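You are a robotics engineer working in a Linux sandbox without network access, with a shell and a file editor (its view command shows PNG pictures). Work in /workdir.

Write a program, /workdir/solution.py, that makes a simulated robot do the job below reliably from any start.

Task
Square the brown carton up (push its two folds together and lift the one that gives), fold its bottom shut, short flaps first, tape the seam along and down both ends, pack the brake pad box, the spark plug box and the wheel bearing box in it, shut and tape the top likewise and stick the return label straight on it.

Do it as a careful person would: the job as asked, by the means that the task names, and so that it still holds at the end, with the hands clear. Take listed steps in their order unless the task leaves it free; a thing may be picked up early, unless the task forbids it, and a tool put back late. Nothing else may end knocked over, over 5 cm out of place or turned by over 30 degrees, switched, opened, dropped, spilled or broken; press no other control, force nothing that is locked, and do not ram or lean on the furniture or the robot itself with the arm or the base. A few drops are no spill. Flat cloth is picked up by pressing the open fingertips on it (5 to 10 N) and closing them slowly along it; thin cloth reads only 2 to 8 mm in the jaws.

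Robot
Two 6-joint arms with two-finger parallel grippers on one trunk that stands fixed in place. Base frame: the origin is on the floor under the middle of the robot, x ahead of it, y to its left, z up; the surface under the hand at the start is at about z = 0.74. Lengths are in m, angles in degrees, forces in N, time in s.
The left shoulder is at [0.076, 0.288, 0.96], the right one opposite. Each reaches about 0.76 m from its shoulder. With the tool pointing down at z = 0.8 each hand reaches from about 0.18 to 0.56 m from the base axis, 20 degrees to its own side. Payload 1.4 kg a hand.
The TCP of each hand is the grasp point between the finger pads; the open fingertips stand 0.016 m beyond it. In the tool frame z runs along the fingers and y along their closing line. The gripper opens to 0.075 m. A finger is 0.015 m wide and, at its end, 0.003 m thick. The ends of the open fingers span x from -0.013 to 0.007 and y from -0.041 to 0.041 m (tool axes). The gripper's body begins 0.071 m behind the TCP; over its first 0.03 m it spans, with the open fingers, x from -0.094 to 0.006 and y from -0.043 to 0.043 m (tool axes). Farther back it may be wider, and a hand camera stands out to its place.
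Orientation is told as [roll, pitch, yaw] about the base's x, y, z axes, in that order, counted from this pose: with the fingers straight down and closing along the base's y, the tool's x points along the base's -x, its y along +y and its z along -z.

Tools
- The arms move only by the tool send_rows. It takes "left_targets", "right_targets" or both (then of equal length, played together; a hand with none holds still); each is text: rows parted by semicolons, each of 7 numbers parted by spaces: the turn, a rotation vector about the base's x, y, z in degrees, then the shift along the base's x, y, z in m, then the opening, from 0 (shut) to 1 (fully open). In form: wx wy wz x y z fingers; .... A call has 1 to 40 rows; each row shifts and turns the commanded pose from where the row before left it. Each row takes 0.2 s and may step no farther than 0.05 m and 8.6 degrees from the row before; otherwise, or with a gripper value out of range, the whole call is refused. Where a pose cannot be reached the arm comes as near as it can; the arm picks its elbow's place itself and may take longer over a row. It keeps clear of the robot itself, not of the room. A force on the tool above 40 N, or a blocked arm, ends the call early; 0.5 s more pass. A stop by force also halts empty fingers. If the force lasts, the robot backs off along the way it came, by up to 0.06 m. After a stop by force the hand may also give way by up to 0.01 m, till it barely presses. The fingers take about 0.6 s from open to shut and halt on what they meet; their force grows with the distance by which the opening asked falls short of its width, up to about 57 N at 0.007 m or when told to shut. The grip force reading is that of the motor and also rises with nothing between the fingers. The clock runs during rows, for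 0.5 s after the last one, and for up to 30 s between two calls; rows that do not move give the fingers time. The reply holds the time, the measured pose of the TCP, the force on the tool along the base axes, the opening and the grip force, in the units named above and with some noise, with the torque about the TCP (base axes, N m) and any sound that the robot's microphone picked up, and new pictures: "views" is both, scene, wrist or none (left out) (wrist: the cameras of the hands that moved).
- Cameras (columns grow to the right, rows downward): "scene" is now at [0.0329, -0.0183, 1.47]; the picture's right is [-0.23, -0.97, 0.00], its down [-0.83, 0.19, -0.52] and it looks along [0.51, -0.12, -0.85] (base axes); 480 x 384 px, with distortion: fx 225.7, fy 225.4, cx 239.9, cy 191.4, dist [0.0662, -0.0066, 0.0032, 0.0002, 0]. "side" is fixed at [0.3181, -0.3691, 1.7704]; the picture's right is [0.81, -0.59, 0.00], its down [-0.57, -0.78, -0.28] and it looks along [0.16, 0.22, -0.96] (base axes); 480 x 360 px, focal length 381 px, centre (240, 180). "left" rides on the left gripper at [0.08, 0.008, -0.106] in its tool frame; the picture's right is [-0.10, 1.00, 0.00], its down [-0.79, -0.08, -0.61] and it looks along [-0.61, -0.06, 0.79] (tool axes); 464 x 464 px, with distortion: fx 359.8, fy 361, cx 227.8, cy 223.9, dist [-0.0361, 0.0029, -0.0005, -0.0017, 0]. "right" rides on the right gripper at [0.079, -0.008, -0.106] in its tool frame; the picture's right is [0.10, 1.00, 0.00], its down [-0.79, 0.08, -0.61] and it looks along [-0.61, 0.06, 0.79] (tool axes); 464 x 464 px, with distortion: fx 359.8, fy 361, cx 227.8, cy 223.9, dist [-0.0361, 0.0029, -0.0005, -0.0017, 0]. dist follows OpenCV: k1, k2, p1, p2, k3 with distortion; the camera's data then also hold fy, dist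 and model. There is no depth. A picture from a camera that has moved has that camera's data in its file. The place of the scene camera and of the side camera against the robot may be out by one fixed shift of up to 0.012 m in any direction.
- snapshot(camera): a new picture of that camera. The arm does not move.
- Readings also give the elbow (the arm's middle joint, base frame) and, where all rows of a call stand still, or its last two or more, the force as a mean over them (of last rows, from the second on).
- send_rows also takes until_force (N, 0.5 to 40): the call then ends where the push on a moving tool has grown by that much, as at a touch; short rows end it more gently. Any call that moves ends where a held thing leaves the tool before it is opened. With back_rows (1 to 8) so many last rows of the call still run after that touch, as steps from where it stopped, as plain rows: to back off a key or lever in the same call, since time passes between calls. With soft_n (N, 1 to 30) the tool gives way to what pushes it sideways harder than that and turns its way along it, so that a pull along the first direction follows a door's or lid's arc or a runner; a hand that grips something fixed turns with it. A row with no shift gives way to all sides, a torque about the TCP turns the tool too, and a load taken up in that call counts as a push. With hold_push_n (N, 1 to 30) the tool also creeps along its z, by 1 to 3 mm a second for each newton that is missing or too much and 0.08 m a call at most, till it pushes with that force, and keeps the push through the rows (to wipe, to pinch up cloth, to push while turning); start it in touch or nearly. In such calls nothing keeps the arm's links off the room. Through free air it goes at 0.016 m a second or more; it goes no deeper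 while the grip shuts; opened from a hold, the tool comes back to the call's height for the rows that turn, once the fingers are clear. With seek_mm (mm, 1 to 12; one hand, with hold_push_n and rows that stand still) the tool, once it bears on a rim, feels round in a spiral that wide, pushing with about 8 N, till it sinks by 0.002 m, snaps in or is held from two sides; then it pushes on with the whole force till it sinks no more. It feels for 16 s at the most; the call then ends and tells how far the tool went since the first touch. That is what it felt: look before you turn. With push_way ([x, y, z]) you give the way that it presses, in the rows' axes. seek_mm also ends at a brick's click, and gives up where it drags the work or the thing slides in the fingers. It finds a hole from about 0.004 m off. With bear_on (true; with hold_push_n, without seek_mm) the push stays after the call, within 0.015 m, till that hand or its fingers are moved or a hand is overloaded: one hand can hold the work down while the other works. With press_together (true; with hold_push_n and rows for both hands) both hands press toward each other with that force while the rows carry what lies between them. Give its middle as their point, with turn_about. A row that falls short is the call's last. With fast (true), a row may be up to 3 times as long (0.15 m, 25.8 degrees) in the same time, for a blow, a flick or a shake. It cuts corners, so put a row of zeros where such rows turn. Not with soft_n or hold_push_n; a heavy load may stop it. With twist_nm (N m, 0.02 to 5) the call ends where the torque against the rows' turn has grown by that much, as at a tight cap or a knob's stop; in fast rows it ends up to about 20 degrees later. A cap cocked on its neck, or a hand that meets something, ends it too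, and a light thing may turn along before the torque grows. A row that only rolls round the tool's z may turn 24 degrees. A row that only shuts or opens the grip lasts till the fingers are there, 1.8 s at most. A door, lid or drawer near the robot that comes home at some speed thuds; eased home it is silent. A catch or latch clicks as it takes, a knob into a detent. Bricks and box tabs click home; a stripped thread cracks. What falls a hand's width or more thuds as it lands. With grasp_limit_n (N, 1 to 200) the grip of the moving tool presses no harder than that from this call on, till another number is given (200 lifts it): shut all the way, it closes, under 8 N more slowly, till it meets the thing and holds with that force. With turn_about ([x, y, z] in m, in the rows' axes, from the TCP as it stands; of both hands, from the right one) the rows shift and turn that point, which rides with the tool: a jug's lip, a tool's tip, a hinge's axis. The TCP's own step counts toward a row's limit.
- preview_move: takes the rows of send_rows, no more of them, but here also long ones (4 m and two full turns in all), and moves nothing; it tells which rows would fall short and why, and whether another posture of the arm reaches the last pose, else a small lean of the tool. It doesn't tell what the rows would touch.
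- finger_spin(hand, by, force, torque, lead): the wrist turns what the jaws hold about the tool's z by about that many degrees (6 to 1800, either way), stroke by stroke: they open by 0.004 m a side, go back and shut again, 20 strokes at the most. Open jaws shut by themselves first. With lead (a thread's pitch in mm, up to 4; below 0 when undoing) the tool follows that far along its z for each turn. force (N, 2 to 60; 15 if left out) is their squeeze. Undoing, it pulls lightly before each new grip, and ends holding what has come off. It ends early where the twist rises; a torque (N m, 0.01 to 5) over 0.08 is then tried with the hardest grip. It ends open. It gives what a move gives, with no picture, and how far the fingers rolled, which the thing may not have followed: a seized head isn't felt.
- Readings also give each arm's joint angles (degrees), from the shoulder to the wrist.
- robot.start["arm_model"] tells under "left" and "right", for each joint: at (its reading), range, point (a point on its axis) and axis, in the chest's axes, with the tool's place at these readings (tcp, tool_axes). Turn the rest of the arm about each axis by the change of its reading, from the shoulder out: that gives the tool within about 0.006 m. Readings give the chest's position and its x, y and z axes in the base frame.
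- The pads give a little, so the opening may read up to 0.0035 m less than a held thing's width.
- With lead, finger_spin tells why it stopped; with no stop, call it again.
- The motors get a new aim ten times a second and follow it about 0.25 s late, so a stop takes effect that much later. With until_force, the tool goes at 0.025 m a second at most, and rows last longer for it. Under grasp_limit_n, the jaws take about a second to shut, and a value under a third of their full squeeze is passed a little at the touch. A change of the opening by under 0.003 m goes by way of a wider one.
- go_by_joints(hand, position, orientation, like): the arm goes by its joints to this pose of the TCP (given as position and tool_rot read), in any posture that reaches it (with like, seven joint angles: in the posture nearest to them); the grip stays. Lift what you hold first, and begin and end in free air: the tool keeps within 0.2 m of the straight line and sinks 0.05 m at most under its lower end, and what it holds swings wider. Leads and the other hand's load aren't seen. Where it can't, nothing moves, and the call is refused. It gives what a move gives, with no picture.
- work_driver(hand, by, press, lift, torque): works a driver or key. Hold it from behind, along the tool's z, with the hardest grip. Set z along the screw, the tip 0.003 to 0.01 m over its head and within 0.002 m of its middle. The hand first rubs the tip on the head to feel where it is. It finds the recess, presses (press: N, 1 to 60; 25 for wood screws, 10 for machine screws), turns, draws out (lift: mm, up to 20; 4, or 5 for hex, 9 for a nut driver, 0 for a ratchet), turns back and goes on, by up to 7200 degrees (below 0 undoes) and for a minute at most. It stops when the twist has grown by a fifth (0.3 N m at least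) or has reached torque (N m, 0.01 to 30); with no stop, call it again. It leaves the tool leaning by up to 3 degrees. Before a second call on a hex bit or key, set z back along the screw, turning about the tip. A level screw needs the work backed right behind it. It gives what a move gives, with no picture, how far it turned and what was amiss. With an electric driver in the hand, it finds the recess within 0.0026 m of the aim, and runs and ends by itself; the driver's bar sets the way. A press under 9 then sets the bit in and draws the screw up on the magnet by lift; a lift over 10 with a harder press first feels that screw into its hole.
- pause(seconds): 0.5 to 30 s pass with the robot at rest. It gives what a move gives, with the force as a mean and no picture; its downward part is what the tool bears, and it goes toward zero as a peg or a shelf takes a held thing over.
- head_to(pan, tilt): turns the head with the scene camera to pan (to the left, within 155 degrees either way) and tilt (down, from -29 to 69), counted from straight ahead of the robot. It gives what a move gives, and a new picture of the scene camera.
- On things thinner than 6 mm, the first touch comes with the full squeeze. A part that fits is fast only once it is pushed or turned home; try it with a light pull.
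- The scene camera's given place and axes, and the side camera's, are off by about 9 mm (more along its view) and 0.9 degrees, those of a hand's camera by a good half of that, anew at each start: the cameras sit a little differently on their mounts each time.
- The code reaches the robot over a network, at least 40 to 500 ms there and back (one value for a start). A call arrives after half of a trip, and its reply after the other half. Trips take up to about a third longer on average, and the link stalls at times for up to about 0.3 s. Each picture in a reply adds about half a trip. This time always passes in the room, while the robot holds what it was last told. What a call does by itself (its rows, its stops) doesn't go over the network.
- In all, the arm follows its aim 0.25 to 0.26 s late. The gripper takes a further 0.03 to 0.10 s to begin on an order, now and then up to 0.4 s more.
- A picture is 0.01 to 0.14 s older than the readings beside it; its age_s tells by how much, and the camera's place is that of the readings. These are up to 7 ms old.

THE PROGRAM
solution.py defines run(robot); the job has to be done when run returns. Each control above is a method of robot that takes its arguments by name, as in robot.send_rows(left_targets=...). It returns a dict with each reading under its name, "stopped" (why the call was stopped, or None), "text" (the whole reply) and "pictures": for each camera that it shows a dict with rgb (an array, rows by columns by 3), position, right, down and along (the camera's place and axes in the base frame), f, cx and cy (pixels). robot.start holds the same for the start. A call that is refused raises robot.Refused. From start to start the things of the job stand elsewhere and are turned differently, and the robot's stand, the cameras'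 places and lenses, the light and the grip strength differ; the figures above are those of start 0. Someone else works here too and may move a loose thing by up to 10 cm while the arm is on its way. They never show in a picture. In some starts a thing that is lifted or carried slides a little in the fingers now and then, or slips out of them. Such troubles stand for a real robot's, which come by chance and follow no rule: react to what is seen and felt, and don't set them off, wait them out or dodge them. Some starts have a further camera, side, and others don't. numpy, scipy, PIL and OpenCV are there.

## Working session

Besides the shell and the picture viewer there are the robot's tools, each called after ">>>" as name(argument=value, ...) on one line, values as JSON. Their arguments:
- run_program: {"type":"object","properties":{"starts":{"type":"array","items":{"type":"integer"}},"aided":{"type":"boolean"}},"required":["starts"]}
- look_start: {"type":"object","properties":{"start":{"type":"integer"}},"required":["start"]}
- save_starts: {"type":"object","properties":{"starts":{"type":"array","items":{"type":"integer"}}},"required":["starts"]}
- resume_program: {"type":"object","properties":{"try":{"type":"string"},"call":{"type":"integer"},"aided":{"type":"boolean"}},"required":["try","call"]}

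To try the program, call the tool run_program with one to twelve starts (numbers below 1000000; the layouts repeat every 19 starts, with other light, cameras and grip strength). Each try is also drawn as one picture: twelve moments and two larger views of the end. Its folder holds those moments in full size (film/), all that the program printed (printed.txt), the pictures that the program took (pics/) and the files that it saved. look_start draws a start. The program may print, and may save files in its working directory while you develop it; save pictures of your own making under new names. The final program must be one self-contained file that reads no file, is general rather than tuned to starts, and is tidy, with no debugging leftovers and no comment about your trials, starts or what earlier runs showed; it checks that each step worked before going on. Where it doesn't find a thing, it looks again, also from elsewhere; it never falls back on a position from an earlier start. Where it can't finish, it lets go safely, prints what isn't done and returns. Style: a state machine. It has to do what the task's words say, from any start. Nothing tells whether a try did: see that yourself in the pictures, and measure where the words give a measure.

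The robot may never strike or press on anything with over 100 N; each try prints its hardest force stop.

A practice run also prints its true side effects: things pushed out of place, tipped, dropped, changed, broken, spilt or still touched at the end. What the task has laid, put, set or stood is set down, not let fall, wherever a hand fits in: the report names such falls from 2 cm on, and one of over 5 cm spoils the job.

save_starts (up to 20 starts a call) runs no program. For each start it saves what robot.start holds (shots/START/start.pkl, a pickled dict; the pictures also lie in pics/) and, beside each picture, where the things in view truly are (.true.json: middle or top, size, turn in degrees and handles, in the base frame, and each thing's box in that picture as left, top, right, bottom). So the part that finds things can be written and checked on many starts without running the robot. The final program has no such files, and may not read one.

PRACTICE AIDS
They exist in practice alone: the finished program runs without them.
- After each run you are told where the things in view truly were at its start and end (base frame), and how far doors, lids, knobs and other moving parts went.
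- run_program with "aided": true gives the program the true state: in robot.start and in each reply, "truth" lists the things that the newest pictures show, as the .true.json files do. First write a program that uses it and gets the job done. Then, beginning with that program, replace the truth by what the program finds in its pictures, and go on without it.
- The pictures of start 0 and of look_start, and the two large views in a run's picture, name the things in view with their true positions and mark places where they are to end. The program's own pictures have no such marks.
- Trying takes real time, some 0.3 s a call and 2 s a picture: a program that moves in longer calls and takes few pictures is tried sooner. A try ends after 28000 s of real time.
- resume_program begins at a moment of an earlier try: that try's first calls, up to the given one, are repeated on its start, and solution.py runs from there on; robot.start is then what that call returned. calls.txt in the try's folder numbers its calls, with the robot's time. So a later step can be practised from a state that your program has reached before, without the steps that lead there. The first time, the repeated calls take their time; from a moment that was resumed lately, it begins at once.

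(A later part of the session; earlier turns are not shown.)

```bash
cd /workdir; sed -n 760,1010p src/e_job.py; cat dev/j.sh
```

```text
    def turn_over(self):
        """Tip the carton away from the robot twice, so that it stands on its taped bottom."""
        carton = self.carton
        if self.face == 'bottom':
            if not self.is_at('turning', 0.04, 10):
                return self.shift_carton('turning', 'turn_over')
            carton = self.carton = Carton(carton.centre, carton.axes @ turn(180 * X), legs=False)
            self.face = 'top'
        if carton.axes[2, 2] > 0.5:
            return 'pack'
        lying = carton.settled(*self.places['turning'][:2], yawed(90) @ turn(-90 * X))
        if carton.axes[2, 2] < -0.5 or carton.centre[0] < 0.335:
            self.carry(lying)
        else:
            self.carry_by_flap(self.place('packing'))
        self.see_carton()
        return 'turn_over'

    def reach_for(self, name, grasps, more=(), shift=0):
        """The best of these grasps of a box: its worth, the tool's pose in the box's axes, and the box with those axes."""
        box, blocks = self.things[name], self.everything([name])
        ways = [(box_grasp(turned, *grasp), turned) for grasp in grasps for turned in turnings(box)]
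        p, R = stacked([[compose((box.centre + shift + height * Z, box.axes), grasp) for height in (0, 0.07)] for grasp, box in ways])
        worth = self.body.worth('left', p, R, [[*blocks, *more]] * 2, 1.0, margin=0.008)
        return worth.max(), *ways[np.argmax(worth > worth.max() - 0.1)]

    def free_box(self, name):
        """Take a box to where it is out of the way and easy to take again. One that cannot be grasped is first drawn free."""
        box, (worth, *way) = self.things[name], self.reach_for(name, BOX_GRASPS)
        if worth < ENOUGH:
            self.loosen('left', [box], [box._replace(half=0.8 * box.half)], box.centre + box.half[2] * Z,
                        lambda shift: self.reach_for(name, BOX_GRASPS, shift=shift)[0])
        else:
            self.pick_box(name, *way)
            self.set_aside(*self.held)
        self.overview(name)

    def pick_box(self, name, grasp, box):
        """Take a box with the left hand, looking again from close by."""
        body = self.body
        p, R = compose(box, grasp)
        self.hover('left', [(p + 0.08 * Z + offset * R[:, 0], R) for offset in (0.035, 0.018, 0)], 1)
        box = self.eyes.box_close_by(self.eyes.look('left'), name, box)
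        p, R = compose(box, grasp)
        body.descend('left', (p, R))
        body.grip('left', 0, grasp_limit_n=35, rest=1)
        if abs(body.width('left') - 2 * box.half[1]) > 0.008:
            raise Trouble('the hand missed the %s box' % name)
        del self.things[name]
        self.held = name, grasp, box
        body.hold('left', grasp, block_spheres(box.half), BOX_WEIGHT)
        body.track([{'left': (p + height * Z, R)} for height in (0.02, 0.045)], step=0.015)

    def set_aside(self, name, grasp, box):
        """Set the held box down on a free spot to the left of the work."""
        self.body.forget_load('left')
        spots = np.array([vec(x, y, box.centre[2]) for x in np.arange(0.24, 0.62, 0.02) for y in np.arange(0.08, 0.48, 0.02)])
        places = [Block(spot, yawed(degrees) @ box.axes, box.half) for spot in spots[self.eyes.within_table(spots) > 0.04] for degrees in range(-90, 91, 30)]
        blocks, outlines = self.everything() + [self.work_area(left=0.02)], np.array([outline(place)[::2] for place in places])
        room = np.min([distance_to(outlines, block).min(1) for block in blocks], axis=0)
        room = np.minimum(room, [self.eyes.within_table(points[::9]).min() + 0.045 for points in outlines])
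        places, room = zip(*sorted(zip(places, room), key=lambda option: -option[1])[:600])

        def worth_of(grasp, half_turn):
            p, R = stacked([[compose((place.centre + height * Z, place.axes @ yawed(half_turn)), grasp) for height in (0, 0.07)] for place in places])
            return self.body.worth('left', p, R, [[block._replace(half=block.half + 0.012) for block in blocks + [DECK]]] * 2, 1.0, margin=0.008), p, R

        worth, p, R = worth_of(grasp, 0)
        again = np.maximum(*(worth_of(box_grasp(box, *PACKING_GRASP), half_turn)[0] for half_turn in (0, 180)))
        worth = np.min([worth, again, np.array(room) / 0.07, 0 * worth + 0.9], axis=0)
        k = np.argmax(worth - 0.7 * np.linalg.norm(p[:, 0] - box.centre, axis=1) - 0.03 * np.abs(R[:, 0] - box.axes @ grasp[1]).sum((1, 2)))
        print('   aside', name, places[k].centre.round(3), worth[k].round(2))  # DEV
        self.body.hold('left', grasp, block_spheres(box.half), BOX_WEIGHT)
        self.lower_box([(p[k, 0] + height * Z, R[k, 0]) for height in (0.06, 0.035, 0.015, -0.002)], 2 * box.half[1])
        self.things[name] = standing(box.half, places[k])

    def lower_box(self, way, width):
        """Lower the held box along a way, let go of it at the end, and draw the hand back the same way."""
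        body = self.body
        body.travel('left', way[0], self.everything())
        body.track([{'left': pose} for pose in way[:1] + way[:-1] + [(way[-1][0] + 0.006 * Z, way[-1][1])]], step=0.02)
        body.follow({'left': way[-1]}, step=0.006, rest=1)
        body.grip('left', (width + 0.009) / 0.075)
        body.forget_load('left')
        self.held = None
        body.follow({'left': way[-2::-1]}, step=0.02)

    def pack(self):
        """Set the next box down toward the right end, where it leaves the left short flap room to swing in."""
        names = [name for name in BERTHS if name in self.things]
        if not names:
            return 'fold_short'
        if not self.is_at('packing', 0.03, 15):
            return self.shift_carton('packing', 'pack')
        body, carton, name = self.body, self.carton, names[0]
        worth, grasp, box = self.reach_for(name, [PACKING_GRASP])
        if worth < ENOUGH - 0.02 * self.visits['pack']:
            self.free_box(name)
            return 'pack'
        lane, floor, tilt = BERTHS[name]
        axes, opening = carton.axes @ turn(tilt * X), (2 * box.half[1] + 0.008) / 0.075
        berths = [compose((carton.at(station, lane, 0.008 - HEIGHT / 2 + floor + np.abs(axes[2]) @ box.half), axes), grasp) for station in (-0.025, -0.035, -0.045, -0.055)]
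        worth = body.worth('left', *stacked([[pose] for pose in berths]), [self.everything()], opening, margin=0.008)
        print('   pack', name, np.round(worth, 2))  # DEV
        self.pick_box(name, grasp, box)
        self.lower_box(body.climb('left', berths[np.argmax(worth)], self.everything(), TABLE + 0.235, opening)[::-1], 2 * box.half[1])
        self.see_carton()
        return 'pack'

    # ------------------------------------------------------------ states: the label

    def laying(self, station, height, pinch):
        """The left hand's pose when it holds the label over the carton, the label pointing to the right end."""
        R = label_pinch(self.carton.axes @ yawed(180), 30, *pinch[1:])
        return behind(self.carton.at(station, LABEL_LANE, HEIGHT / 2 + CARD + height), R), R

    def pinching(self, label, pinch, back=0.0, height=0.0):
        R = label_pinch(label.axes, *pinch)
        return behind(label.centre + label.axes @ vec(0.017 - LABEL[0] - back, 0, height - 0.002), R), R

    def best_pinch(self, label, blocks):
        """The worth of the best way to pinch the label and lay it on the carton, and its dip, skew and flip."""
        pinches = [(dip, skew, flip) for dip in (30, 35, 40, 45) for skew in (0, -10, 10, -20, 20, -30, 30, -40, 40) for flip in (1, -1)]
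        ways = [[self.pinching(label, pinch, back) for back in (0, 0.05)] + [self.laying(station, 0.02, pinch) for station in (0.04, 0.1)] for pinch in pinches]
        worth = self.body.worth('left', *stacked(ways), [blocks] * 2 + [self.everything()] * 2, 0.35, margin=0.008)
        return max((min(value, 0.7) - (pinch[0] - 30 + abs(pinch[1])) / 200, pinch) for value, pinch in zip(worth, pinches))

    def take_label(self):
        """Pinch the end of the label that juts out, and peel it off the feeder."""
        if self.pinch:
            return 'stick_label'
        body, feeder, others = self.body, self.things['feeder'], self.obstacles(['label'])
        x, y, toward = self.places['taping']
        beside = self.carton.settled(x, y, yawed(toward)).blocks()
        cramped = self.best_pinch(label_on(feeder), others + beside)[0] < self.best_pinch(label_on(feeder), others)[0] - 0.11
        self.places.setdefault('labelling', (x, y - 0.07 * cramped, toward))
        if not self.is_at('labelling', 0.04, 20):
            return self.shift_carton('labelling', 'take_label')
        label = self.eyes.label_close_by(self.look_at('left', label_on(feeder).centre, 0.4 * feeder.axes[:, 0] - Z, 0.22), feeder)
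        worth, pinch = self.best_pinch(label, self.everything(['label']))
        pinch = globals().get('PINCH', pinch)  # DEV
        print('   label', pinch, round(worth, 2), cramped, label.centre - label_on(feeder).centre)  # DEV
        self.approach({'left': (*self.pinching(label, pinch, 0.055), 0.35)}, [feeder._replace(half=0.85 * FEEDER)])
        lag = body.track([{'left': self.pinching(label, pinch, back)} for back in (0.045, 0.04, 0.03, 0.015, 0, 0)], step=0.015)
        body.grip('left', 0, grasp_limit_n=200, rest=2)
        self.pinch, self.steady = pinch, {'stand', 'feeder'}
        peeling = ((0.005, 0.005), (0.012, 0.015), (0.025, 0.03), (0.04, 0.05), (0.06, 0.08), (0.07, 0.11))
        body.track([{'left': self.pinching(label, pinch, *way)} for way in peeling], loads=lag, step=0.01)
        body.load['left'] = np.array([(0, 0, 0.05, 0.04), (0, 0, 0.1, 0.04)])
        return 'stick_label'

    def stick_label(self):
        """Lay the label beside the seam from its free end on, press that end, let go of the other, and dab it all down."""
        body, carton, top = self.body, self.carton, HEIGHT / 2 + CARD
        R = self.best_axes('right', leanings((30, 40, 20), heading(carton.axes[:, 0]) + vec(0, -20, -40, 20), (0, 90, -90)),
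                           [carton.at(station, LABEL_LANE, top + 0.005) for station in (-0.045, 0.045)], self.obstacles(), 0.5)

        def laying(station, height):
            return {'left': self.laying(station, height, self.pinch)}

        def dabbing(station, height, force=0.0):
            return (*body.bearing('right', carton.at(station, LABEL_LANE, top + height), R, -force * Z), 0.5)

        self.approach({**laying(0.012, 0.12), 'right': dabbing(-0.11, 0.08)})
        body.forget_load('left')
        if self.eyes.has_label(self.eyes.look(), self.things['feeder']):
            self.pinch = None
            raise Trouble('the hand missed the label')
        lowering = ((0.012, 0.1), (0.012, 0.085), (0.012, 0.07), (0.015, 0.06), (0.024, 0.045), (0.031, 0.03), (0.036, 0.015), (0.038, 0.006))
        lag = body.track([laying(*way) for way in lowering], step=0.01)
        for station in (-0.045, -0.02):
            body.follow({'right': [dabbing(station, 0.025), dabbing(station, 0, 8)]}, step=0.01, rest=1)
        body.grip('left', 0.15, rest=1)
        leaving, self.pinch = [laying(*way) for way in ((0.05, 0.008), (0.065, 0.01), (0.08, 0.015), (0.11, 0.03), (0.14, 0.06))], None
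        body.track(leaving, loads=lag, step=0.01)
        body.bring({'left': PARKED['left']}, self.everything())
        for last, station in ((-0.02, 0.005), (0.005, 0.028), (0.028, 0.047)):
            body.follow({'right': [dabbing(last, 0.02), dabbing(station, 0.02), dabbing(station, 0, 8)]}, step=0.01, rest=1)
        body.follow({'right': dabbing(0.047, 0.05)}, step=0.02)
        return 'check_label'

    def check_label(self):
        carton = self.see_carton()
        label = self.eyes.label_on_carton(self.eyes.look(), carton, LABEL_LANE)
        print('The label lies %.0f degrees off the seam.' % wrap(heading(label.axes[:, 0]) - heading(carton.axes[:, 0]), 180))
        return 'return_gun'

    def return_gun(self):
        """Lay the gun where it was found; after a near miss, aim as far to the other side."""
        gun, home = self.see_gun(), self.gun_home
        miss = gun[0] + gun[1] @ GUN_MIDDLE - home[0] - home[1] @ GUN_MIDDLE
        if np.linalg.norm(miss) < 0.02 + 0.005 * self.visits['return_gun'] and np.linalg.norm(turn_of(gun[1] @ home[1].T)) < 15:
            return 'done'
        self.move_gun((home[0] - miss * (self.visits['return_gun'] > 1 and np.linalg.norm(miss) < 0.045), home[1]))
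        return 'return_gun'

    # ------------------------------------------------------------ the machine

    def step(self, state):
        """Run one state. A trouble leads to recovery, and a state that keeps failing leads to giving up."""
        self.visits[state] += 1
        if self.visits[state] > MOST_VISITS or self.failures[state] > MOST_FAILURES:
            return 'give_up'
        try:
            return getattr(self, state)()
        except Trouble as trouble:
            print('Trouble in %s: %s.' % (state, trouble))
            self.failures[state] += 1
            if state != 'recover':
                self.interrupted = state
            return 'recover'

    def withdraw(self):
        """Get the hands out of what they were doing, and set down what they still hold."""
        body = self.body
        if self.grasp and body.width('right') < 0.01:
            self.grasp, self.gun = None, self.gun_place
            body.forget_load('right')
        if self.held and body.width('left') < 0.02:
            self.things[self.held[0]], self.held = self.held[2], None
            body.forget_load('left')
        body.follow({h: body.pose(h) for h in HANDS}, step=0.015)
        for h, holding in zip(HANDS, (self.held or self.pinch, self.grasp)):
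            if not holding and body.opening[h] < 0.1 and body.width(h) > 0.0002:
                body.grip(h, 0.8, grasp_limit_n=200)
            with suppress(Trouble):
                body.back_out(h, self.everything())
        if self.grasp:
            self.put_gun(self.gun_place)
        if self.held:
            self.set_aside(*self.held)
        self.park()

    def recover(self):
        self.withdraw()
        if self.interrupted not in ('survey', 'stand_up', 'check_standing'):
            self.see_carton() if self.carton else self.see_blank()
        return RETRIES.get(self.interrupted, self.interrupted)

    def give_up(self):
        with suppress(Trouble):
            self.withdraw()
        print('Not done: everything from the step "%s" on, at the %s of the carton.' % (self.interrupted, self.face))
        return 'done'


def run(robot):
    body = Body(robot)
    job, state = Job(body, Eyes(body)), 'survey'
    while state != 'done':
        state = job.step(state)
#!/bin/bash
# j.sh TRY CALL [STOP states] | j.sh - START [STOP]; PY="python appended", job state = last mark <= CALL
cd /workdir; t=$1; c=$2; echo "STOP='''$3'''.split()" > /tmp/st.py
if [ $t = - ]; then a=$c; else python3 dev/st.py $t $c >> /tmp/st.py; a="$t $c"
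python3 -c "
import pickle,glob;print('JOB=%r'%[m for m in pickle.load(open(glob.glob('runs/${t}*/marks.pkl')[0],'rb')) if m['n']<=$c][-1])" >> /tmp/st.py; fi
echo "STEP=[]; CAMS='side'; $PY" > /tmp/e.py
cat src/a_geo.py src/b_body.py src/c_model.py src/d_view.py src/d_eyes.py src/e_job.py dev/hook.py /tmp/st.py dev/jhook.py /tmp/e.py dev/xroute.py dev/xstep.py $EXTRA > solution.py
python3 -m pyflakes solution.py 2>/dev/null | grep -i undefined
python3 -c "compile(open('solution.py').read(),'s','exec')"
```

```bash
cd /workdir; cat src/a_geo.py src/b_body.py
```

```text
import math
import re
from collections import Counter, namedtuple
from contextlib import suppress
from functools import partial, reduce

import cv2
import numpy as np
from scipy.optimize import least_squares
from scipy.spatial.transform import Rotation

X, Y, Z = np.eye(3)
HANDS = ('left', 'right')
SIDE = {'left': 1, 'right': -1}
OTHER = {'left': 'right', 'right': 'left'}
DOWN = np.diag([-1.0, 1.0, -1.0])
TIP = 0.016


# ---------------------------------------------------------------- geometry

def vec(*values):
    return np.array(values, float)


def unit(v):
    return v / np.linalg.norm(v, axis=-1, keepdims=True)


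def turn(degrees):
    """The rotation matrix of a rotation vector given in degrees."""
    return Rotation.from_rotvec(np.radians(degrees)).as_matrix()


def turn_of(R):
    return np.degrees(Rotation.from_matrix(R).as_rotvec())


def yawed(degrees):
    return turn(degrees * Z)


def heading(v):
    return math.degrees(math.atan2(v[1], v[0]))


def wrap(degrees, period=360.0):
    return (degrees + period / 2) % period - period / 2


def tool(roll, pitch, yaw):
    """The tool's axes (as columns) for an orientation as the robot tells it."""
    return Rotation.from_euler('xyz', [roll, pitch, yaw], degrees=True).as_matrix() @ DOWN


def behind(tip, R):
    """The TCP that puts the fingertips at tip."""
    return tip - TIP * R[..., 2]


def compose(a, b):
    return a[0] + a[1] @ b[0], a[1] @ b[1]


def invert(a):
    return -a[1].T @ a[0], a[1].T


def stacked(ways):
    """The positions and the axes of lists of poses, as two arrays."""
    return tuple(np.array([[pose[k] for pose in way] for way in ways]) for k in (0, 1))


Block = namedtuple('Block', 'centre axes half')


def distance_to(points, block):
    """Signed distance of points from a block."""
    d = np.abs((points - block.centre) @ block.axes) - block.half
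    return np.linalg.norm(np.maximum(d, 0), axis=-1) + np.minimum(d.max(-1), 0)


def outline(block):
    """Eighty points round a block's middle plane."""
    k = np.linspace(-1, 1, 20)
    rim = np.vstack([np.c_[k, 0 * k + s, 0 * k] for s in (1, -1)] + [np.c_[0 * k + s, k, 0 * k] for s in (1, -1)])
    return block.centre + (rim * block.half) @ block.axes.T


def block_spheres(half):
    return np.array([(*((half - 0.012) * (i, j, k)), 0.015) for i in (-1, 0, 1) for j in (-1, 1) for k in (-1, 1)])


# ---------------------------------------------------------------- the arms

def hand_spheres(opening):
    """Spheres (x, y, z, radius) that cover the gripper, in tool axes. The fingertips come first."""
    gap = 0.0375 * opening
    finger = [(-0.007, 0.001, 0.012, 0.004), (0.002, 0.001, 0.012, 0.004), (-0.017, 0.003, -0.002, 0.005),
              (0.001, 0.003, -0.002, 0.005), (-0.032, 0.005, -0.018, 0.007), (-0.016, 0.005, -0.018, 0.007),
              (0.0, 0.006, -0.018, 0.007), (-0.048, 0.008, -0.035, 0.009), (-0.025, 0.009, -0.035, 0.01),
              (-0.003, 0.011, -0.035, 0.011), (-0.072, 0.016, -0.058, 0.014), (-0.04, 0.018, -0.057, 0.016),
              (-0.007, 0.02, -0.057, 0.016)]
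    spheres = [(x, s * (gap + y), z, r) for x, y, z, r in finger for s in (1, -1)]
    spheres += [(x, y, -0.083, 0.016) for x in (-0.08, -0.044, -0.008) for y in (-0.029, 0, 0.029)]
    spheres += [(-0.044, 0, z, 0.034) for z in (-0.11, -0.14, -0.17)]
    spheres += [(x, 0, -0.117, 0.009) for x in (0.005, 0.02, 0.035, 0.05, 0.065)] + [(0.087, 0, -0.113, 0.021)]
    return np.array(spheres)


class Arm:
    """Closed-form kinematics of one arm, derived from the model that the robot gives.

    Angles (radians): heading, lean of the upper arm, elbow, wrist pitch, wrist swing and wrist roll.
    """
    JOINTS = [0, 1, 3, 4, 5, 6]
    STIFFNESS = vec(80, 80, 80, 12, 12, 12)
    MOST_LEAD = 0.047

    def __init__(self, model, chest):
        at, span, point, axis = (np.array(model[k], float)[self.JOINTS] for k in ('at', 'range', 'point', 'axis'))
        point, tcp, R = point + chest, np.array(model['tcp']) + chest, np.array(model['tool_axes']).T
        reach = np.linalg.lstsq(np.column_stack([R[:, 2], -axis[4]]), point[4] - point[5], rcond=None)[0][0]
        wrist = point[5] + reach * R[:, 2]
        self.base = vec(point[0][0], point[0][1], point[1][2])
        self.offset = np.linalg.norm(point[1] - self.base)
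        self.links = np.linalg.norm([point[2] - point[1], point[3] - point[2], wrist - point[3]], axis=1)
        self.wrist = R.T @ (wrist - tcp)
        q = self.angles(tcp, R)[0]
        sense = np.sign((self.chain(q)[3] * axis).sum(1))
        self.limits = np.sort(q[:, None] + sense[:, None] * np.radians(span - at[:, None]), axis=1)
        self.errors = np.zeros(6)

    def calibrate(self, errors):
        """Note by how much the joints truly stand beyond their readings."""
        self.limits, self.errors = self.limits + (errors - self.errors)[:, None], errors

    def true(self, pose):
        return self.chain(self.angles(*pose)[0] + self.errors)[:2]

    def told(self, pose):
        return self.chain(self.angles(*pose)[0] - self.errors)[:2]

    def angles(self, p, R):
        """The joint angles for TCP poses, and the length that the arm has to spare there."""
        w = p + R @ self.wrist - self.base
        yaw = np.arctan2(w[..., 1], w[..., 0])
        out = np.stack([np.cos(yaw), np.sin(yaw), 0 * yaw], -1)
        z = R[..., 2]
        swing = np.arcsin(np.clip((z * np.cross(Z, out)).sum(-1), -1, 1))
        pitch = np.arctan2((z * out).sum(-1), -z[..., 2])
        hinge = -out * np.cos(pitch)[..., None] - Z * np.sin(pitch)[..., None]
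        roll = np.arctan2((hinge * R[..., 1]).sum(-1), (hinge * R[..., 0]).sum(-1))
        a, b, c = self.links
        r = np.hypot(w[..., 0], w[..., 1]) - self.offset - c * np.sin(pitch)
        h = w[..., 2] + c * np.cos(pitch)
        far = np.hypot(r, h)
        lean = np.arctan2(r, h) - np.arccos(np.clip((a * a + far * far - b * b) / (2 * a * far), -1, 1))
        elbow = np.pi - np.arccos(np.clip((a * a + b * b - far * far) / (2 * a * b), -1, 1))
        return np.stack([yaw, lean, elbow, np.pi - pitch - lean - elbow, swing, roll], -1), a + b - far

    def room(self, p, R):
        """Degrees left to the nearest joint limit; below zero, the pose is out of reach."""
        q, spare = self.angles(p, R)
        to_limit = np.degrees(np.minimum(q - self.limits[:, 0], self.limits[:, 1] - q)).min(-1)
        return np.minimum(np.minimum(to_limit, (spare - 0.005) * 1200), 80 - np.degrees(np.abs(q[..., 4])))

    def eased(self, p, R):
        """The nearest pose that keeps off the limits of the wrist and of the reach; it keeps the place if it can."""
        for _ in range(8):
            q, spare = self.angles(p, R)
            within = np.clip(q, self.limits[:, 0] + 0.04, self.limits[:, 1] - 0.04)
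            if spare < 0.004:
                points = self.chain(q)[2]
                p = p + (0.0045 - spare) * unit(points[1] - points[3])
            elif np.abs(q - within).max() > 0.002:
                R = self.chain(within)[1]
            else:
                break
        return self.chain(within)[:2] if spare >= 0.004 else (p, R)

    def chain(self, q):
        """TCP, tool axes, and a point and the axis of each joint."""
        yaw, lean, elbow, bend, swing, roll = (q[..., i, None] for i in range(6))
        out = np.cos(yaw) * X + np.sin(yaw) * Y
        across = np.cross(Z, out)
        pitch = np.pi - bend - lean - elbow
        shoulder = self.base + self.offset * out
        middle = shoulder + self.links[0] * (np.sin(lean) * out + np.cos(lean) * Z)
        end = middle + self.links[1] * (np.sin(lean + elbow) * out + np.cos(lean + elbow) * Z)
        link = np.sin(pitch) * out - np.cos(pitch) * Z
        wrist = end + self.links[2] * link
        z = np.cos(swing) * link + np.sin(swing) * across
        hinge = -np.cos(pitch) * out - np.sin(pitch) * Z
        x = np.cos(roll) * hinge - np.sin(roll) * np.cross(z, hinge)
        R = np.stack([x, np.cross(z, x), z], -1)
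        points = np.stack([self.base + 0 * out, shoulder, middle, end, wrist, wrist], -2)
        return wrist - R @ self.wrist, R, points, np.stack([Z + 0 * out, across, across, across, -hinge, -z], -2)

    def yielding(self, p, R, loads):
        """The commanded angles under which the soft arm rests at (p, R) while it exerts these (point, force) loads.

        Where the command would lead so far that the arm would count as blocked, only a share of the loads is exerted.
        """
        q = self.angles(p, R)[0]
        _, _, points, axes = self.chain(q)
        give = sum(np.cross(axes, at[..., None, :] - points) @ force for at, force in loads) / self.STIFFNESS
        lead = np.linalg.norm(self.chain(q + give)[0] - p, axis=-1) - 0.0036 * np.linalg.norm(sum(force for _, force in loads))
        share = self.MOST_LEAD / np.maximum(lead, self.MOST_LEAD)
        return q + give * share[..., None], share

    def pushing(self, p, R, loads):
        return self.chain(self.yielding(p, R, loads)[0])[:2]

    def spheres(self, q, carried):
        """Centres and radii of spheres that cover the arm and what is fixed to its tool."""
        p, R, points, axes = self.chain(q)
        _, shoulder, middle, end, wrist, _ = (points[..., i, :] for i in range(6))
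        top = axes[..., 4, :]
        links = [wrist + 0.04 * top, wrist + 0.07 * top, end + 0.05 * top, end]
        links += [middle + k * (end - middle) for k in (0.8, 0.6, 0.4, 0.2, 0.0)]
        links += [shoulder + k * (middle - shoulder) for k in (0.75, 0.5, 0.25, 0.0)]
        on_tool = p[..., None, :] + carried[:, :3] @ np.swapaxes(R, -1, -2)
        radii = np.r_[carried[:, 3], 0.036, 0.036, 0.032, 0.045, [0.043] * 4, 0.06, [0.045] * 3, 0.06]
        return np.concatenate([on_tool, np.stack(links, -2)], -2), radii


class Trouble(Exception):
    """A step did not work."""


class NoWay(Trouble):
    """No collision-free way was found."""


TABLE = 0.74
DECK, MAST, HEAD = (Block(vec(*centre), np.eye(3), vec(*half)) for centre, half in (
    ((-0.04, 0, 0.7), (0.209, 0.42, 0.168)), ((-0.06, 0, 1.2), (0.045, 0.04, 0.35)), ((-0.01, 0, 1.43), (0.09, 0.09, 0.12))))
FIXTURES = [Block(vec(0.5, 0, TABLE - 0.2), np.eye(3), vec(1, 2, 0.2)), DECK, MAST, HEAD]


class Body:
    """The robot's calls, the commanded poses that persist between them, and moves that keep clear of things."""

    def __init__(self, robot):
        self.robot = robot
        self.reading = robot.start
        self.arms = {h: Arm(robot.start['arm_model'][h], np.array(robot.start['chest position'])) for h in HANDS}
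        self.aim = {h: self.pose(h) for h in HANDS}
        self.opening = {h: 1.0 for h in HANDS}
        self.load = {h: np.zeros((0, 4)) for h in HANDS}
        self.weight = {h: 0.0 for h in HANDS}
        self.sounds, self.adrift = Counter(), set(HANDS)
        self.random = np.random.default_rng(0)

    def call(self, name, **arguments):
        try:
            reply = getattr(self.robot, name)(**arguments)
        except self.robot.Refused as refusal:
            raise Trouble('a call was refused: %s' % refusal)
        self.reading = {**self.reading, **reply}
        self.sounds.update(re.findall(r'\w+', ' '.join(re.findall(r'heard:(.*)', reply['text']))))
        return reply

    def read_pose(self, h):
        return np.array(self.reading[h + '_position']), tool(*self.reading[h + '_tool_rot'])

    def pose(self, h):
        return self.arms[h].true(self.read_pose(h))

    def calibrate(self, h, errors):
        told = self.arms[h].told(self.aim[h])
        self.arms[h].calibrate(errors)
        self.aim[h] = self.arms[h].true(told)

    def force(self, h):
        return np.array(self.reading[h + '_ft_force'])

    def width(self, h):
        return self.reading[h + '_opening']

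    def follow(self, paths, step=0.04, swing=8.0, rest=0, **options):
        """Send the hands through lists of poses, side by side. A third entry in a pose sets the opening."""
        paths = {h: [path] if isinstance(path, tuple) else list(path) for h, path in paths.items()}
        rows, aims = {h: [] for h in paths}, {h: [] for h in paths}
        now, opening = {h: self.arms[h].told(self.aim[h]) for h in paths}, dict(self.opening)
        for i in range(max(map(len, paths.values()))):
            goals = {h: path[min(i, len(path) - 1)] for h, path in paths.items()}
            goals = {h: self.arms[h].told(self.arms[h].eased(*goal[:2])) + goal[2:] for h, goal in goals.items()}
            moves = {h: (turn_of(goals[h][1] @ now[h][1].T), goals[h][0] - now[h][0]) for h in paths}
            count = max(1, *(math.ceil(max(np.linalg.norm(w) / swing, np.linalg.norm(d) / step)) for w, d in moves.values()))
            for h, (w, d) in moves.items():
                opening[h] = goals[h][2] if len(goals[h]) > 2 else opening[h]
                rows[h] += [np.r_[w / count, d / count, opening[h]]] * count
                aims[h] += [(now[h][0] + d * k / count, turn(w * k / count) @ now[h][1]) for k in range(1, count + 1)]
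                now[h] = goals[h][:2]
        for h in paths:
            rows[h] += [np.r_[np.zeros(6), opening[h]]] * rest
            aims[h] += aims[h][-1:] * rest
        first, total, lost = 0, len(rows[min(rows)]), 0.0
        while first < total:
            last = min(first + 40, total)
            text = {h + '_targets': ';'.join(' '.join('%.6f' % v for v in row) for row in rows[h][first:last]) for h in paths}
            reply = self.call('send_rows', views='none', **text, **options)
            for h, row, far, angle in re.findall(r'(left|right) hand out of reach.*?row (\d+):.*?short by ([\d.]+) m and ([\d.]+)', reply['text']):
                last, lost = min(last, first + int(row)), lost + float(far) / 0.012 + float(angle) / 10
                self.adrift.add(h)
            cut_short, first = reply['stopped'] or lost > 1, last
            for h in paths:
                self.aim[h] = self.pose(h) if cut_short else self.arms[h].true(aims[h][last - 1])
                self.opening[h] = rows[h][last - 1][6]
            if cut_short:
                self.adrift.update(paths)
                raise Trouble('a move was cut short: %s' % (reply['stopped'] or 'out of reach'))

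    def track(self, ways, limit=15.0, gain=0.8, loads=None, **options):
        """Follow poses one by one, adding to each command what the soft arms lagged behind the one before."""
        lag = {h: np.zeros(6) for h in ways[0]} if loads is None else loads
        for way in ways:
            goal = {h: self.arms[h].angles(*way[h][:2])[0] for h in way}
            self.follow({h: (*self.arms[h].chain(goal[h] + lag[h])[:2], *way[h][2:]) for h in way}, **options)
            for h in way:
                lag[h] = lag[h] + gain * (goal[h] - self.arms[h].angles(*self.pose(h))[0])
                lag[h] *= min(1.0, limit / max(np.linalg.norm(self.force(h)), 1.0))
        return lag

    def descend(self, h, pose):
        """Lower a hand round a thing on the table, the last of the way slowly."""
        lag = self.track([{h: (pose[0] + height * Z, pose[1])} for height in (0.055, 0.04, 0.02)], step=0.02)
        self.track([{h: (pose[0] + height * Z, pose[1])} for height in (0.008, 0.002)], loads=lag, step=0.005)

    def lags(self, poses, distance):
        return any(np.linalg.norm(self.pose(h)[0] - pose[0]) > distance for h, pose in poses.items())

    def grip(self, h, opening, **options):
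        self.follow({h: (*self.aim[h], opening)}, **options)

    def shift(self, moves, **options):
        self.follow({h: (self.aim[h][0] + d, self.aim[h][1]) for h, d in moves.items()}, **options)

    def hold(self, h, grasp, spheres, weight):
        """Note that a hand holds a thing: the tool's pose and covering spheres, both in the thing's axes."""
        origin, axes = invert(grasp)
        self.load[h], self.weight[h] = np.c_[origin + spheres[:, :3] @ axes.T, spheres[:, 3]], weight

    def forget_load(self, h):
        self.load[h], self.weight[h] = np.zeros((0, 4)), 0.0

    def upheld(self, h, pose, loads=()):
        """The command under which a hand rests at a pose while it bears what it holds and exerts these loads."""
        if not self.weight[h]:
            return pose
        p, R = pose[:2]
        return self.arms[h].pushing(p, R, [(p + R @ self.load[h][:, :3].mean(0), self.weight[h] * Z), *loads]) + tuple(pose[2:])

    def cover(self, h, opening=None):
        return np.vstack([hand_spheres(self.opening[h] if opening is None else opening), self.load[h]])

    def gaps(self, h, q, blocks, opening=None, other=None):
        """For joint angles q, each sphere's gap to the blocks and to the other arm, and the spheres' centres."""
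        centres, radii = self.arms[h].spheres(q, self.cover(h, opening))
        gap = np.min([distance_to(centres, block) for block in blocks + FIXTURES], axis=0)
        gap[..., -2:] = 1.0
        if other is not False:
            arm = self.arms[OTHER[h]]
            spots, sizes = arm.spheres(arm.angles(*(other or self.pose(OTHER[h])))[0], self.cover(OTHER[h]))
            large = sizes > 0.0135
            large[:2] = True
            square = (centres ** 2).sum(-1)[..., None] + (spots[large] ** 2).sum(-1) - 2 * centres @ spots[large].T
            gap = np.minimum(gap, (np.sqrt(np.maximum(square, 0)) - sizes[large]).min(-1) - 0.01)
        return gap - radii, centres

    def route(self, h, start, goal, blocks, margin=0.025):
        """Joint angles along a way from start to goal that keeps off the blocks."""
        arm = self.arms[h]
        ends = np.array([arm.angles(*start)[0], arm.angles(*goal)[0]])
        end_gaps, end_centres = self.gaps(h, ends, blocks)
        low, high = np.minimum(arm.limits[:, 0] + 0.1, ends.min(0)), np.maximum(arm.limits[:, 1] - 0.1, ends.max(0))
        low[2], low[4], high[4] = min(0.4, ends[:, 2].min()), min(-1.3, ends[:, 4].min()), max(1.3, ends[:, 4].max())

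        def ways(vias, count):
            knots = np.concatenate([np.tile(ends[0], (len(vias), 1, 1)), vias, np.tile(ends[1], (len(vias), 1, 1))], 1)
            k = np.arange(1, count + 1)[:, None] / count
            return np.concatenate([knots[:, i, None] * (1 - k) + knots[:, i + 1, None] * k for i in range(3)], 1)

        def rate(vias, count=9):
            q = ways(vias, count)
            gap, centres = self.gaps(h, q, blocks)
            near = [end_gaps[i] + 0.25 * np.linalg.norm(centres - end_centres[i], axis=-1) for i in (0, 1)]
            lack = np.maximum(np.minimum(margin, np.minimum(*near)) - gap, 0).max(-1)
            length = np.linalg.norm(np.diff(q, axis=1, prepend=np.tile(ends[0], (len(q), 1, 1))) * [1, 1, 1, .5, .5, .3], axis=-1)
            return length.sum(1) + 150 * lack.max(1) + 300 * lack.mean(1), lack.max(1)

        straight = ends[0] + vec(1 / 3, 2 / 3)[:, None] * (ends[1] - ends[0])
        best = straight
        if rate(best[None], 16)[1][0] > 0.003:
            lifts = [vec(0, -a, -b, 0, 0, 0) for a in (0.1, 0.3, 0.6) for b in (-0.3, 0, 0.25, 0.5)]
            pool = np.array([base + lift for base in (straight, ends) for lift in lifts] + [straight])
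            for spread in (0.4, 0.3, 0.2, 0.15, 0.1, 0.07, 0.05, 0.03):
                pool = np.clip(pool, low, high)
                elite = pool[np.argsort(rate(pool)[0])[:4]]
                best = elite[0]
                if spread < 0.15 and rate(best[None], 16)[1][0] < 0.003:
                    break
                noise = self.random.normal(0, spread, (36, 2, 6)) * (self.random.random((36, 2, 6)) < 0.5)
                pool = np.concatenate([elite, np.repeat(elite, 9, 0) + noise])
            if rate(best[None], 16)[1][0] > 0.7 * margin:
                raise NoWay('no free way for the %s hand' % h)
        return np.vstack([ends[0], ways(best[None], 30)[0]])

    def travel(self, h, goal, blocks, step=0.045, swing=8.0):
        """Take one hand to a pose through free air; out of a narrow place and into one, by way of the air above it."""
        ascent, descent = [self.pose(h) if self.weight[h] else self.aim[h]], [goal[:2]]
        try:
            q = self.route(h, ascent[0], descent[0], blocks)
        except NoWay:
            ascent, descent = (self.climb(h, end, blocks, min(end[0][2] + 0.07, TABLE + 0.24), None) for end in ascent + descent)
            q = self.route(h, ascent[-1], descent[-1], blocks)
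        p, R = self.arms[h].chain(q)[:2]
        cost = np.maximum(np.linalg.norm(np.diff(p, axis=0), axis=1) / step,
                          np.linalg.norm(turn_of(R[1:] @ R[:-1].transpose(0, 2, 1)), axis=1) / swing)
        marks, spent = [], 0
        for i, c in enumerate(cost):
            if spent + c > 1:
                marks.append(i)
                spent = 0
            spent += c
        way = ascent[1:] + [(p[i], R[i]) for i in marks] + descent[:0:-1] + [goal]
        self.follow({h: [self.upheld(h, pose) for pose in way]}, step=step * 1.08, swing=swing * 1.06)

    def climb(self, h, pose, blocks, height, opening):
        """Poses that lead up out of a narrow place, each with the most room that is to be had near the one below."""
        arm, way = self.arms[h], [pose]
        while way[-1][0][2] < height:
            change = np.zeros(6)
            for spread in (1, 0.6, 0.3, 0.15):
                trials = np.vstack([change, change + self.random.normal(0, spread, (100, 6)) * (1, 1, 0, 1, 1, 1)])
                p, R = way[-1][0] + 0.03 * Z + 0.008 * trials[:, :3], turn(4 * trials[:, 3:]) @ way[-1][1]
                gap = self.gaps(h, arm.angles(p, R)[0], blocks, opening, False)[0].min(-1)
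                merit = np.minimum(gap, 0.025) + 0.003 * np.minimum(arm.room(p, R) - 6, 0) - 0.001 * (trials ** 2).sum(1)
                change = trials[np.argmax(merit)]
            way.append((p[np.argmax(merit)], R[np.argmax(merit)]))
        return way

    def back_out(self, h, blocks):
        """Draw a hand that is near to things back along its fingers, and up into free air."""
        p, R = self.aim[h]
        spots = np.array([p, p + 0.015 * Z - 0.03 * R[:, 2], p + 0.03 * Z - 0.012 * R[:, 2]])
        gaps = self.gaps(h, self.arms[h].angles(spots, np.array([R] * 3))[0], blocks, None, False)[0].min(1)
        if gaps[0] < 0.015:
            start = spots[np.argmax(np.minimum(gaps, 0.005) + (0, 0.008, 0.003))], R
            self.follow({h: self.climb(h, start, blocks, min(start[0][2] + 0.12, TABLE + 0.3), None)}, step=0.012, swing=4)

    def settle(self):
        """Make the robot's commanded poses the ones that are noted here, where a move that was cut short has parted them."""
        while self.adrift:
            h = self.adrift.pop()
            p, R = self.arms[h].told(self.aim[h])
            self.call('go_by_joints', hand=h, position=p.tolist(), orientation=Rotation.from_matrix(R @ DOWN).as_euler('xyz', degrees=True).tolist())

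    def worth(self, h, p, R, scenes, opening=None, others=None, margin=0.015, touching=True):
        """How good each way (first axis) through poses (second axis) is: 1 for ample room, below 0 for none.

        scenes holds the blocks at each pose. Fingers that are touching need less room toward their tips.
        """
        room = self.arms[h].room(p, R).min(-1)
        worth = np.minimum(room / 10, 1.0) - 5 * (room < 2)
        able = np.nonzero(room >= 2)[0]
        for k, blocks in enumerate(scenes if len(able) else []):
            q = self.arms[h].angles(p[able, k], R[able, k])[0]
            gap = self.gaps(h, q, blocks, opening, others[k] if others else False)[0]
            need = np.full(gap.shape[-1], margin)
            if touching:
                gap[:, :4] = 1.0
                need[4:26] = np.minimum(margin, 0.15 * (TIP - hand_spheres(0)[4:26, 2]))
            worth[able] = np.minimum(worth[able], (gap / need).min(-1))
        return worth

    def bearing(self, h, tip, R, force):
        """The command under which the fingertips rest at tip and exert that force."""
        return self.arms[h].pushing(behind(tip, R), R, [(tip, force)])

    def tip(self, h):
        p, R = self.pose(h)
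        return p + TIP * R[:, 2]

    def bring(self, goals, blocks):
        """Take the hands to their poses one after the other, setting the opening first."""
        for order in (list(goals), list(goals)[::-1]):
            try:
                for h in order:
                    if len(goals[h]) > 2 and abs(goals[h][2] - self.opening[h]) > 0.01:
                        self.opening[h] = goals[h][2]
                    if np.linalg.norm(goals[h][0] - self.aim[h][0]) + np.abs(goals[h][1] - self.aim[h][1]).sum() > 1e-3:
                        self.travel(h, goals[h], blocks)
                return
            except NoWay as trouble:
                failure = trouble
        raise failure


def side_by_side(ways):
    """A list of poses for each hand, from a list of moments that each hold a pose for each hand."""
    return {h: [way[h] for way in ways] for h in ways[0]}


def leaning(toward, tilt, spin=0):
    return leanings([tilt], [toward], [spin])[0]


def leanings(tilts, headings, spins):
    """Tool axes for each tilt from straight down, toward each heading, with each spin about the fingers."""
    grid = np.array(np.meshgrid(headings, tilts, spins, indexing='ij')).reshape(3, -1).T
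    return Rotation.from_euler('ZYZ', grid * [1, -1, 1], degrees=True).as_matrix() @ DOWN
```

```bash
cd /workdir; cat dev/hook.py dev/jhook.py dev/xroute.py dev/xstep.py; cat dev/rp.py
```

```text
import pickle, sys, time
np.set_printoptions(precision=4,suppress=True,linewidth=200)
A=vec
def R2rpy(R): return Rotation.from_matrix(R@DOWN).as_euler('xyz',degrees=True)
class Dev(Body):
    def __init__(s,robot,state=None):
        if state and 'arm_model' not in robot.start:
            robot.start['arm_model']=ARM
        Body.__init__(s,robot); state and s.adrift.clear(); s.log=[]; s.n=0; s.last=robot.start
        if state:
            s.aim={h:(np.array(state[h][0]),tool(*state[h][1])) for h in HANDS}; s.opening={h:state[h][2] for h in HANDS}; s.n=state['n']
    def state(s):
        d={h:([round(float(v),5) for v in s.aim[h][0]],[round(float(v),3) for v in R2rpy(s.aim[h][1])],float(s.opening[h])) for h in HANDS}; d['n']=s.n
        return d
    def call(s,name,**k):
        if s.log: s.log[-1]['state']=s.state()
        r=Body.call(s,name,**k); s.n+=1; s.last=r
        if 'heard' in r.get('text',''): print('>%d%s'%(s.n,r['text'].split('heard:')[1].split('\n')[0]),end=' ')
        s.log.append(dict(n=s.n,name=name,state=s.state(),r={k:v for k,v in s.reading.items() if k!='pictures'},pics={c:{a:b for a,b in p.items() if a!='rgb'} for c,p in r['pictures'].items()}))
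        for c,p in r['pictures'].items(): cv2.imwrite('c%03d_%s.png'%(s.n,c),np.ascontiguousarray(p['rgb'][:,:,::-1]))
        return r
    def flush(s):
        if s.log: s.log[-1]['state']=s.state()
        pickle.dump(s.log,open('log.pkl','wb'))
    def truth(s): return {t['name']:t for t in s.last.get('truth') or []}
    def rep(s,tag='',cam='scene'):
        for c in cam.split(): s.call('snapshot',camera=c)
        T=s.truth(); c=T.get('brown carton',{})
        print(s.n,tag,'Fl',s.force('left').round(),'Fr',s.force('right').round(),c.get('centre'),c.get('yaw'),c.get('tilt'),'|',' '.join('%s %.0f'%(''.join(w[0] for w in n.split()[2:]),t['now']) for n,t in T.items() if 'now' in t and 'back wall' not in n and abs(t['now'])>2.5))
        for n,t in T.items():
            if ('tape' in n or 'strip' in n) and 'gun' not in n: print(t)
def run(robot):
    b=Dev(robot,globals().get('STATE'))
    try: exp(b)
    except Trouble as e: print('TROUBLE',b.n,e,[v for k,v in b.last.items() if 'reach' in k])
    finally: b.flush()
def seq(L): return {h:[w[h] for w in L] for h in L[0]}
ARM={'left': {'at': [35.11, 22.28, 0.0, 83.17, 74.2, 90.71, 34.28], 'range': [[-148.0, 173.0], [-88.0, 118.0], [0.0, 0.0], [2.0, 175.0], [-88.0, 88.0], [2.0, 178.0], [-118.0, 118.0]], 'point': [[0.06, 0.3, -0.0409], [0.0763, 0.2885, 0.0], [0.0763, 0.2885, 0.0], [0.1582, 0.2309, 0.2443], [0.3645, 0.0859, 0.2368], [0.3972, 0.0629, 0.1631], [0.3653, 0.0859, 0.1275]], 'axis': [[0.0, 0.0, -1.0], [0.5752, 0.818, 0.0], [0.0, 0.0, 0.0], [0.5752, 0.818, 0.0], [0.5752, 0.818, 0.0], [0.818, -0.5752, 0.006], [-0.012, -0.0068, 0.9999]], 'slides': [False, False, False, False, False, False, False], 'tcp': [0.3229, 0.0874, -0.004], 'tool_axes': [[-0.9998, 0.0145, -0.0119], [0.0144, 0.9999, 0.0069], [0.012, 0.0068, -0.9999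]]}, 'right': {'at': [8.15, 2.92, 0.0, 107.4, 69.72, 90.65, 7.78], 'range': [[-148.0, 173.0], [-88.0, 118.0], [0.0, 0.0], [2.0, 175.0], [-88.0, 88.0], [2.0, 178.0], [-118.0, 118.0]], 'point': [[0.06, -0.3, -0.0409], [0.0798, -0.2971, 0.0], [0.0798, -0.2971, 0.0], [0.0931, -0.2952, 0.2637], [0.3412, -0.2597, 0.2348], [0.3802, -0.2541, 0.1608], [0.3412, -0.2601, 0.1255]], 'axis': [[0.0, 0.0, 1.0], [-0.1417, 0.9899, 0.0], [0.0, 0.0, 0.0], [-0.1417, 0.9899, 0.0], [-0.1417, 0.9899, 0.0], [-0.9899, -0.1417, 0.0006], [0.001, -0.0113, -0.9999]], 'slides': [False, False, False, False, False, False, False], 'tcp': [0.2973, -0.2619, -0.0055], 'tool_axes': [[-1.0, -0.0064, -0.0009], [-0.0064, 0.9999, -0.0113], [0.001, -0.0113, -0.9999]]}}
import base64, traceback
DRY='dry' in sys.argv[0]
def freeze(o):
    if isinstance(o,Carton): return ('$C',o.centre.tolist(),o.axes.tolist(),[float(v) for v in o.flaps],o.legs)
    if isinstance(o,np.ndarray): return ('$A',o.tolist())
    if hasattr(o,'_fields'): return ('$N',type(o).__name__,[freeze(v) for v in o])
    if isinstance(o,dict): return {k:freeze(v) for k,v in o.items()}
    if isinstance(o,(list,tuple)): return type(o)(freeze(v) for v in o)
    return o.item() if isinstance(o,np.generic) else o
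def thaw(o):
    if isinstance(o,tuple) and o and isinstance(o[0],str) and o[0][:1]=='$':
        return Carton(np.array(o[1]),np.array(o[2]),o[3],o[4]) if o[0]=='$C' else np.array(o[1]) if o[0]=='$A' else globals()[o[1]](*thaw(o[2]))
    if isinstance(o,dict): return {k:thaw(v) for k,v in o.items()}
    if isinstance(o,(list,tuple)): return type(o)(thaw(v) for v in o)
    return o
def run(robot):
    b=Dev(robot,globals().get('STATE')); job=Job(b,Eyes(b)); state='survey'; marks=[]; b.job=job
    if 'JOB' in globals():
        state=JOB['state']; job.__dict__.update(thaw(JOB['job'])); b.load={h:v.reshape(-1,4) for h,v in thaw(JOB['load']).items()}; b.weight={h:(3.6 if h=='right' else 2.0)*(len(b.load[h])>3) for h in HANDS}; job.eyes.gaze=GAZE; job.eyes.mounts=thaw(JOB['mounts']); job.eyes.table=np.float32(JOB['table']); [b.arms[h].calibrate(np.array(JOB['errors'][h])) for h in HANDS]; b.random=np.random.default_rng(JOB['n']); job.places or not job.work_x or job.plan_places()
    try:
        for _ in range(120):
            marks.append(dict(n=b.n,state=state,job=freeze({k:v for k,v in job.__dict__.items() if k not in('body','eyes','failures','visits')}),load=freeze(b.load),mounts=freeze(job.eyes.mounts),table=None if job.eyes.table is None else job.eyes.table.tolist(),errors={h:b.arms[h].errors.tolist() for h in HANDS}))
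            if len(marks)<2 or marks[-2]['state']!=state: print('##',b.n,state)
            if state in STOP or not hasattr(job,state) or sum(m['state']==state for m in marks[-9:])>7 or job.visits['recover']>globals().get('MAXREC',4): break
            state=job.step(state)
    finally: b.flush(); pickle.dump(marks,open('marks.pkl','wb'))
if DRY: Body.lags=lambda *a: False

NAMES={'stand':('leaflet',90),'feeder':('label feeder',90),'spark':('spark plug box',180),'brake':('brake pad box',180),'bearing':('wheel bearing box',90)}
def versus(job):
    T={**{t['name']:t for t in job.body.robot.start.get('truth') or []},**job.body.truth()}; out=[]
    L=[(n,b.centre,heading(b.axes[:,0]),*NAMES[n]) for n,b in job.things.items() if n!='stand']
    if job.gun: L.append(('gun',job.gun[0]+job.gun[1]@GUN_MIDDLE,heading(job.gun[1][:,0]),'red tape gun',360))
    if job.blank: L.append(('blank',job.blank.fold-0.12*job.blank.axes[:,0],heading(-job.blank.axes[:,0]),'brown carton',360))
    print('   vs',*['%s %s %.0f'%(n,((c-T[tn]['centre'])[:2]*1000).round().astype(int),wrap(hd-T[tn]['yaw'],per)) for n,c,hd,tn,per in L if tn in T],sep='|')
_sa=Job.see_all
def see_all(s): _sa(s); s.eyes.mounts['scene'].any() and versus(s)
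Job.see_all=see_all

_sc=Job.see_carton
def see_carton(s):
    try: c=_sc(s)
    finally:
        T=s.body.truth(); t=T.get('brown carton',{})
    fl=' '.join('%s %.0f'%(''.join(w[0] for w in n.split()[2:]),t['now']) for n,t in T.items() if 'now' in t and abs(t['now'])>2.5)
    if t: print('   K',s.body.n,(c.centre[:2]*1e3).round().astype(int),round(heading(c.axes[:,0])),np.round(c.flaps).astype(int),'| true',(np.array(t['centre'][:2])*1e3).round().astype(int),round(t['yaw']),fl)
    return c
Job.see_carton=see_carton

_T=Trouble.__init__
def _ti(s,*a):
    Exception.__init__(s,*a); s.where=[f.name+':%d'%f.lineno for f in traceback.extract_stack()[-4:-1]]
Trouble.__init__=_ti
Trouble.__str__=lambda s:'%s %s'%(s.args[0][:150],s.where)

_roll=Job.roll
def roll(s,*a,**k):
    r=_roll(s,*a,**k)
    if globals().get('ROLLS'):
        g=compose(s.body.pose('right'),invert(s.grasp)); K=s.carton; b=s.body; I=lambda v:' '.join('%d'%round(x) for x in v)
        print(b.n,I(1e3*K.axes.T@(g[0]+g[1]@ROLLER-K.at(0,0,TOP))),'a%.0f'%math.degrees(math.atan2(-g[1][:,0]@K.axes[:,0],-g[1][2,0])),'F',I((K.axes.T@b.force('right'))[[0,2]]),'L',I(K.axes.T@b.force('left')))
    return r
Job.roll=roll

import builtins
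_out=None if DRY else open('dev.txt','w')
def print(*a,**k):
    if DRY: return builtins.print(*a,**k)
    builtins.print(*a,**k,file=_out,flush=True); s=str(a[0]) if a else ''
    if globals().get('LOUD') or s[:1] not in ' >#' and not s.startswith(('left','right')): builtins.print(*(str(x)[:110] for x in a),**k)
_route=Body.route
def route(s,h,start,goal,blocks,margin=0.025):
    try: return _route(s,h,start,goal,blocks,margin)
    except NoWay:
        for p in(start,goal):
            q=s.arms[h].angles(*p)[0]; g=s.gaps(h,q,blocks)[0]; print(h,p[0],np.degrees(q).round(),'room',s.arms[h].room(*p).round(),'gap',g.min().round(3),g.argmin(),'own',s.gaps(h,q,blocks,None,False)[0].min().round(3))
        raise
Body.route=route
_follow=Body.follow
def follow(s,paths,**k):
    fr=sys._getframe(1).f_code.co_name
    if fr in STEP and not DRY:
        P={h:[p] if isinstance(p,tuple) else p for h,p in paths.items()}
        for i in range(max(map(len,P.values()))):
            _follow(s,{h:p[min(i,len(p)-1)] for h,p in P.items()},**k)
            for c in CAMS.split() if s.n>=globals().get('FROM',0) else (): s.call('snapshot',camera=c)
            T=s.truth(); c=T.get('brown carton',{})
            print(s.n,*['%s %s F %s'%(h[0],*((s.tip(h).round(3),s.force(h).round()) if fr!='roll' else (rollpos(s),(s.job.carton.axes.T@s.force(h)).round()))) for h in P],c.get('centre'),c.get('yaw'),c.get('tilt'),' '.join('%s %.0f'%(''.join(w[0] for w in n.split()[2:]),t['now']) for n,t in T.items() if 'now' in t and abs(t['now'])>2.5))
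    else: _follow(s,paths,**k)
Body.follow=follow
def rollpos(s):
    g=compose(s.pose('right'),invert(s.job.grasp)); K=s.job.carton; return '%s al %.0f'%((K.axes.T@(g[0]+g[1]@ROLLER-K.centre)-0.053*Z).round(3),math.degrees(math.atan2(-g[1][:,0]@K.axes[:,0],-g[1][2,0])))
# replay helper: job state of a run at call n, with eyes that replay its pictures
exec(open('/workdir/dev/eb.py').read()); exec(open('/workdir/src/e_job.py').read())
_j=open('/workdir/dev/jhook.py').read(); exec(_j[_j.index('def thaw'):_j.index('def run(')])
def job_at(t,n):
    M=[m for m in pickle.load(open(rd(t)+'/marks.pkl','rb')) if m['n']<=n][-1]
    E=eyes(t); J=Job(E.body,E); J.__dict__.update(thaw(M['job'])); E.mounts=thaw(M['mounts']); E.gaze=GAZE
    E.table=None if M['table'] is None else np.float32(M['table']); E.body.load={h:v.reshape(-1,4) for h,v in thaw(M['load']).items()}
    for h in HANDS: E.body.arms[h].calibrate(np.array(M['errors'][h]))
    E.body.n=n; E.body.reading=log(t)[n]['r']; E.body.aim={h:(np.array(log(t)[n]['state'][h][0]),tool(*log(t)[n]['state'][h][1])) for h in HANDS}; E.body.opening={h:log(t)[n]['state'][h][2] for h in HANDS}
    return J,E
```

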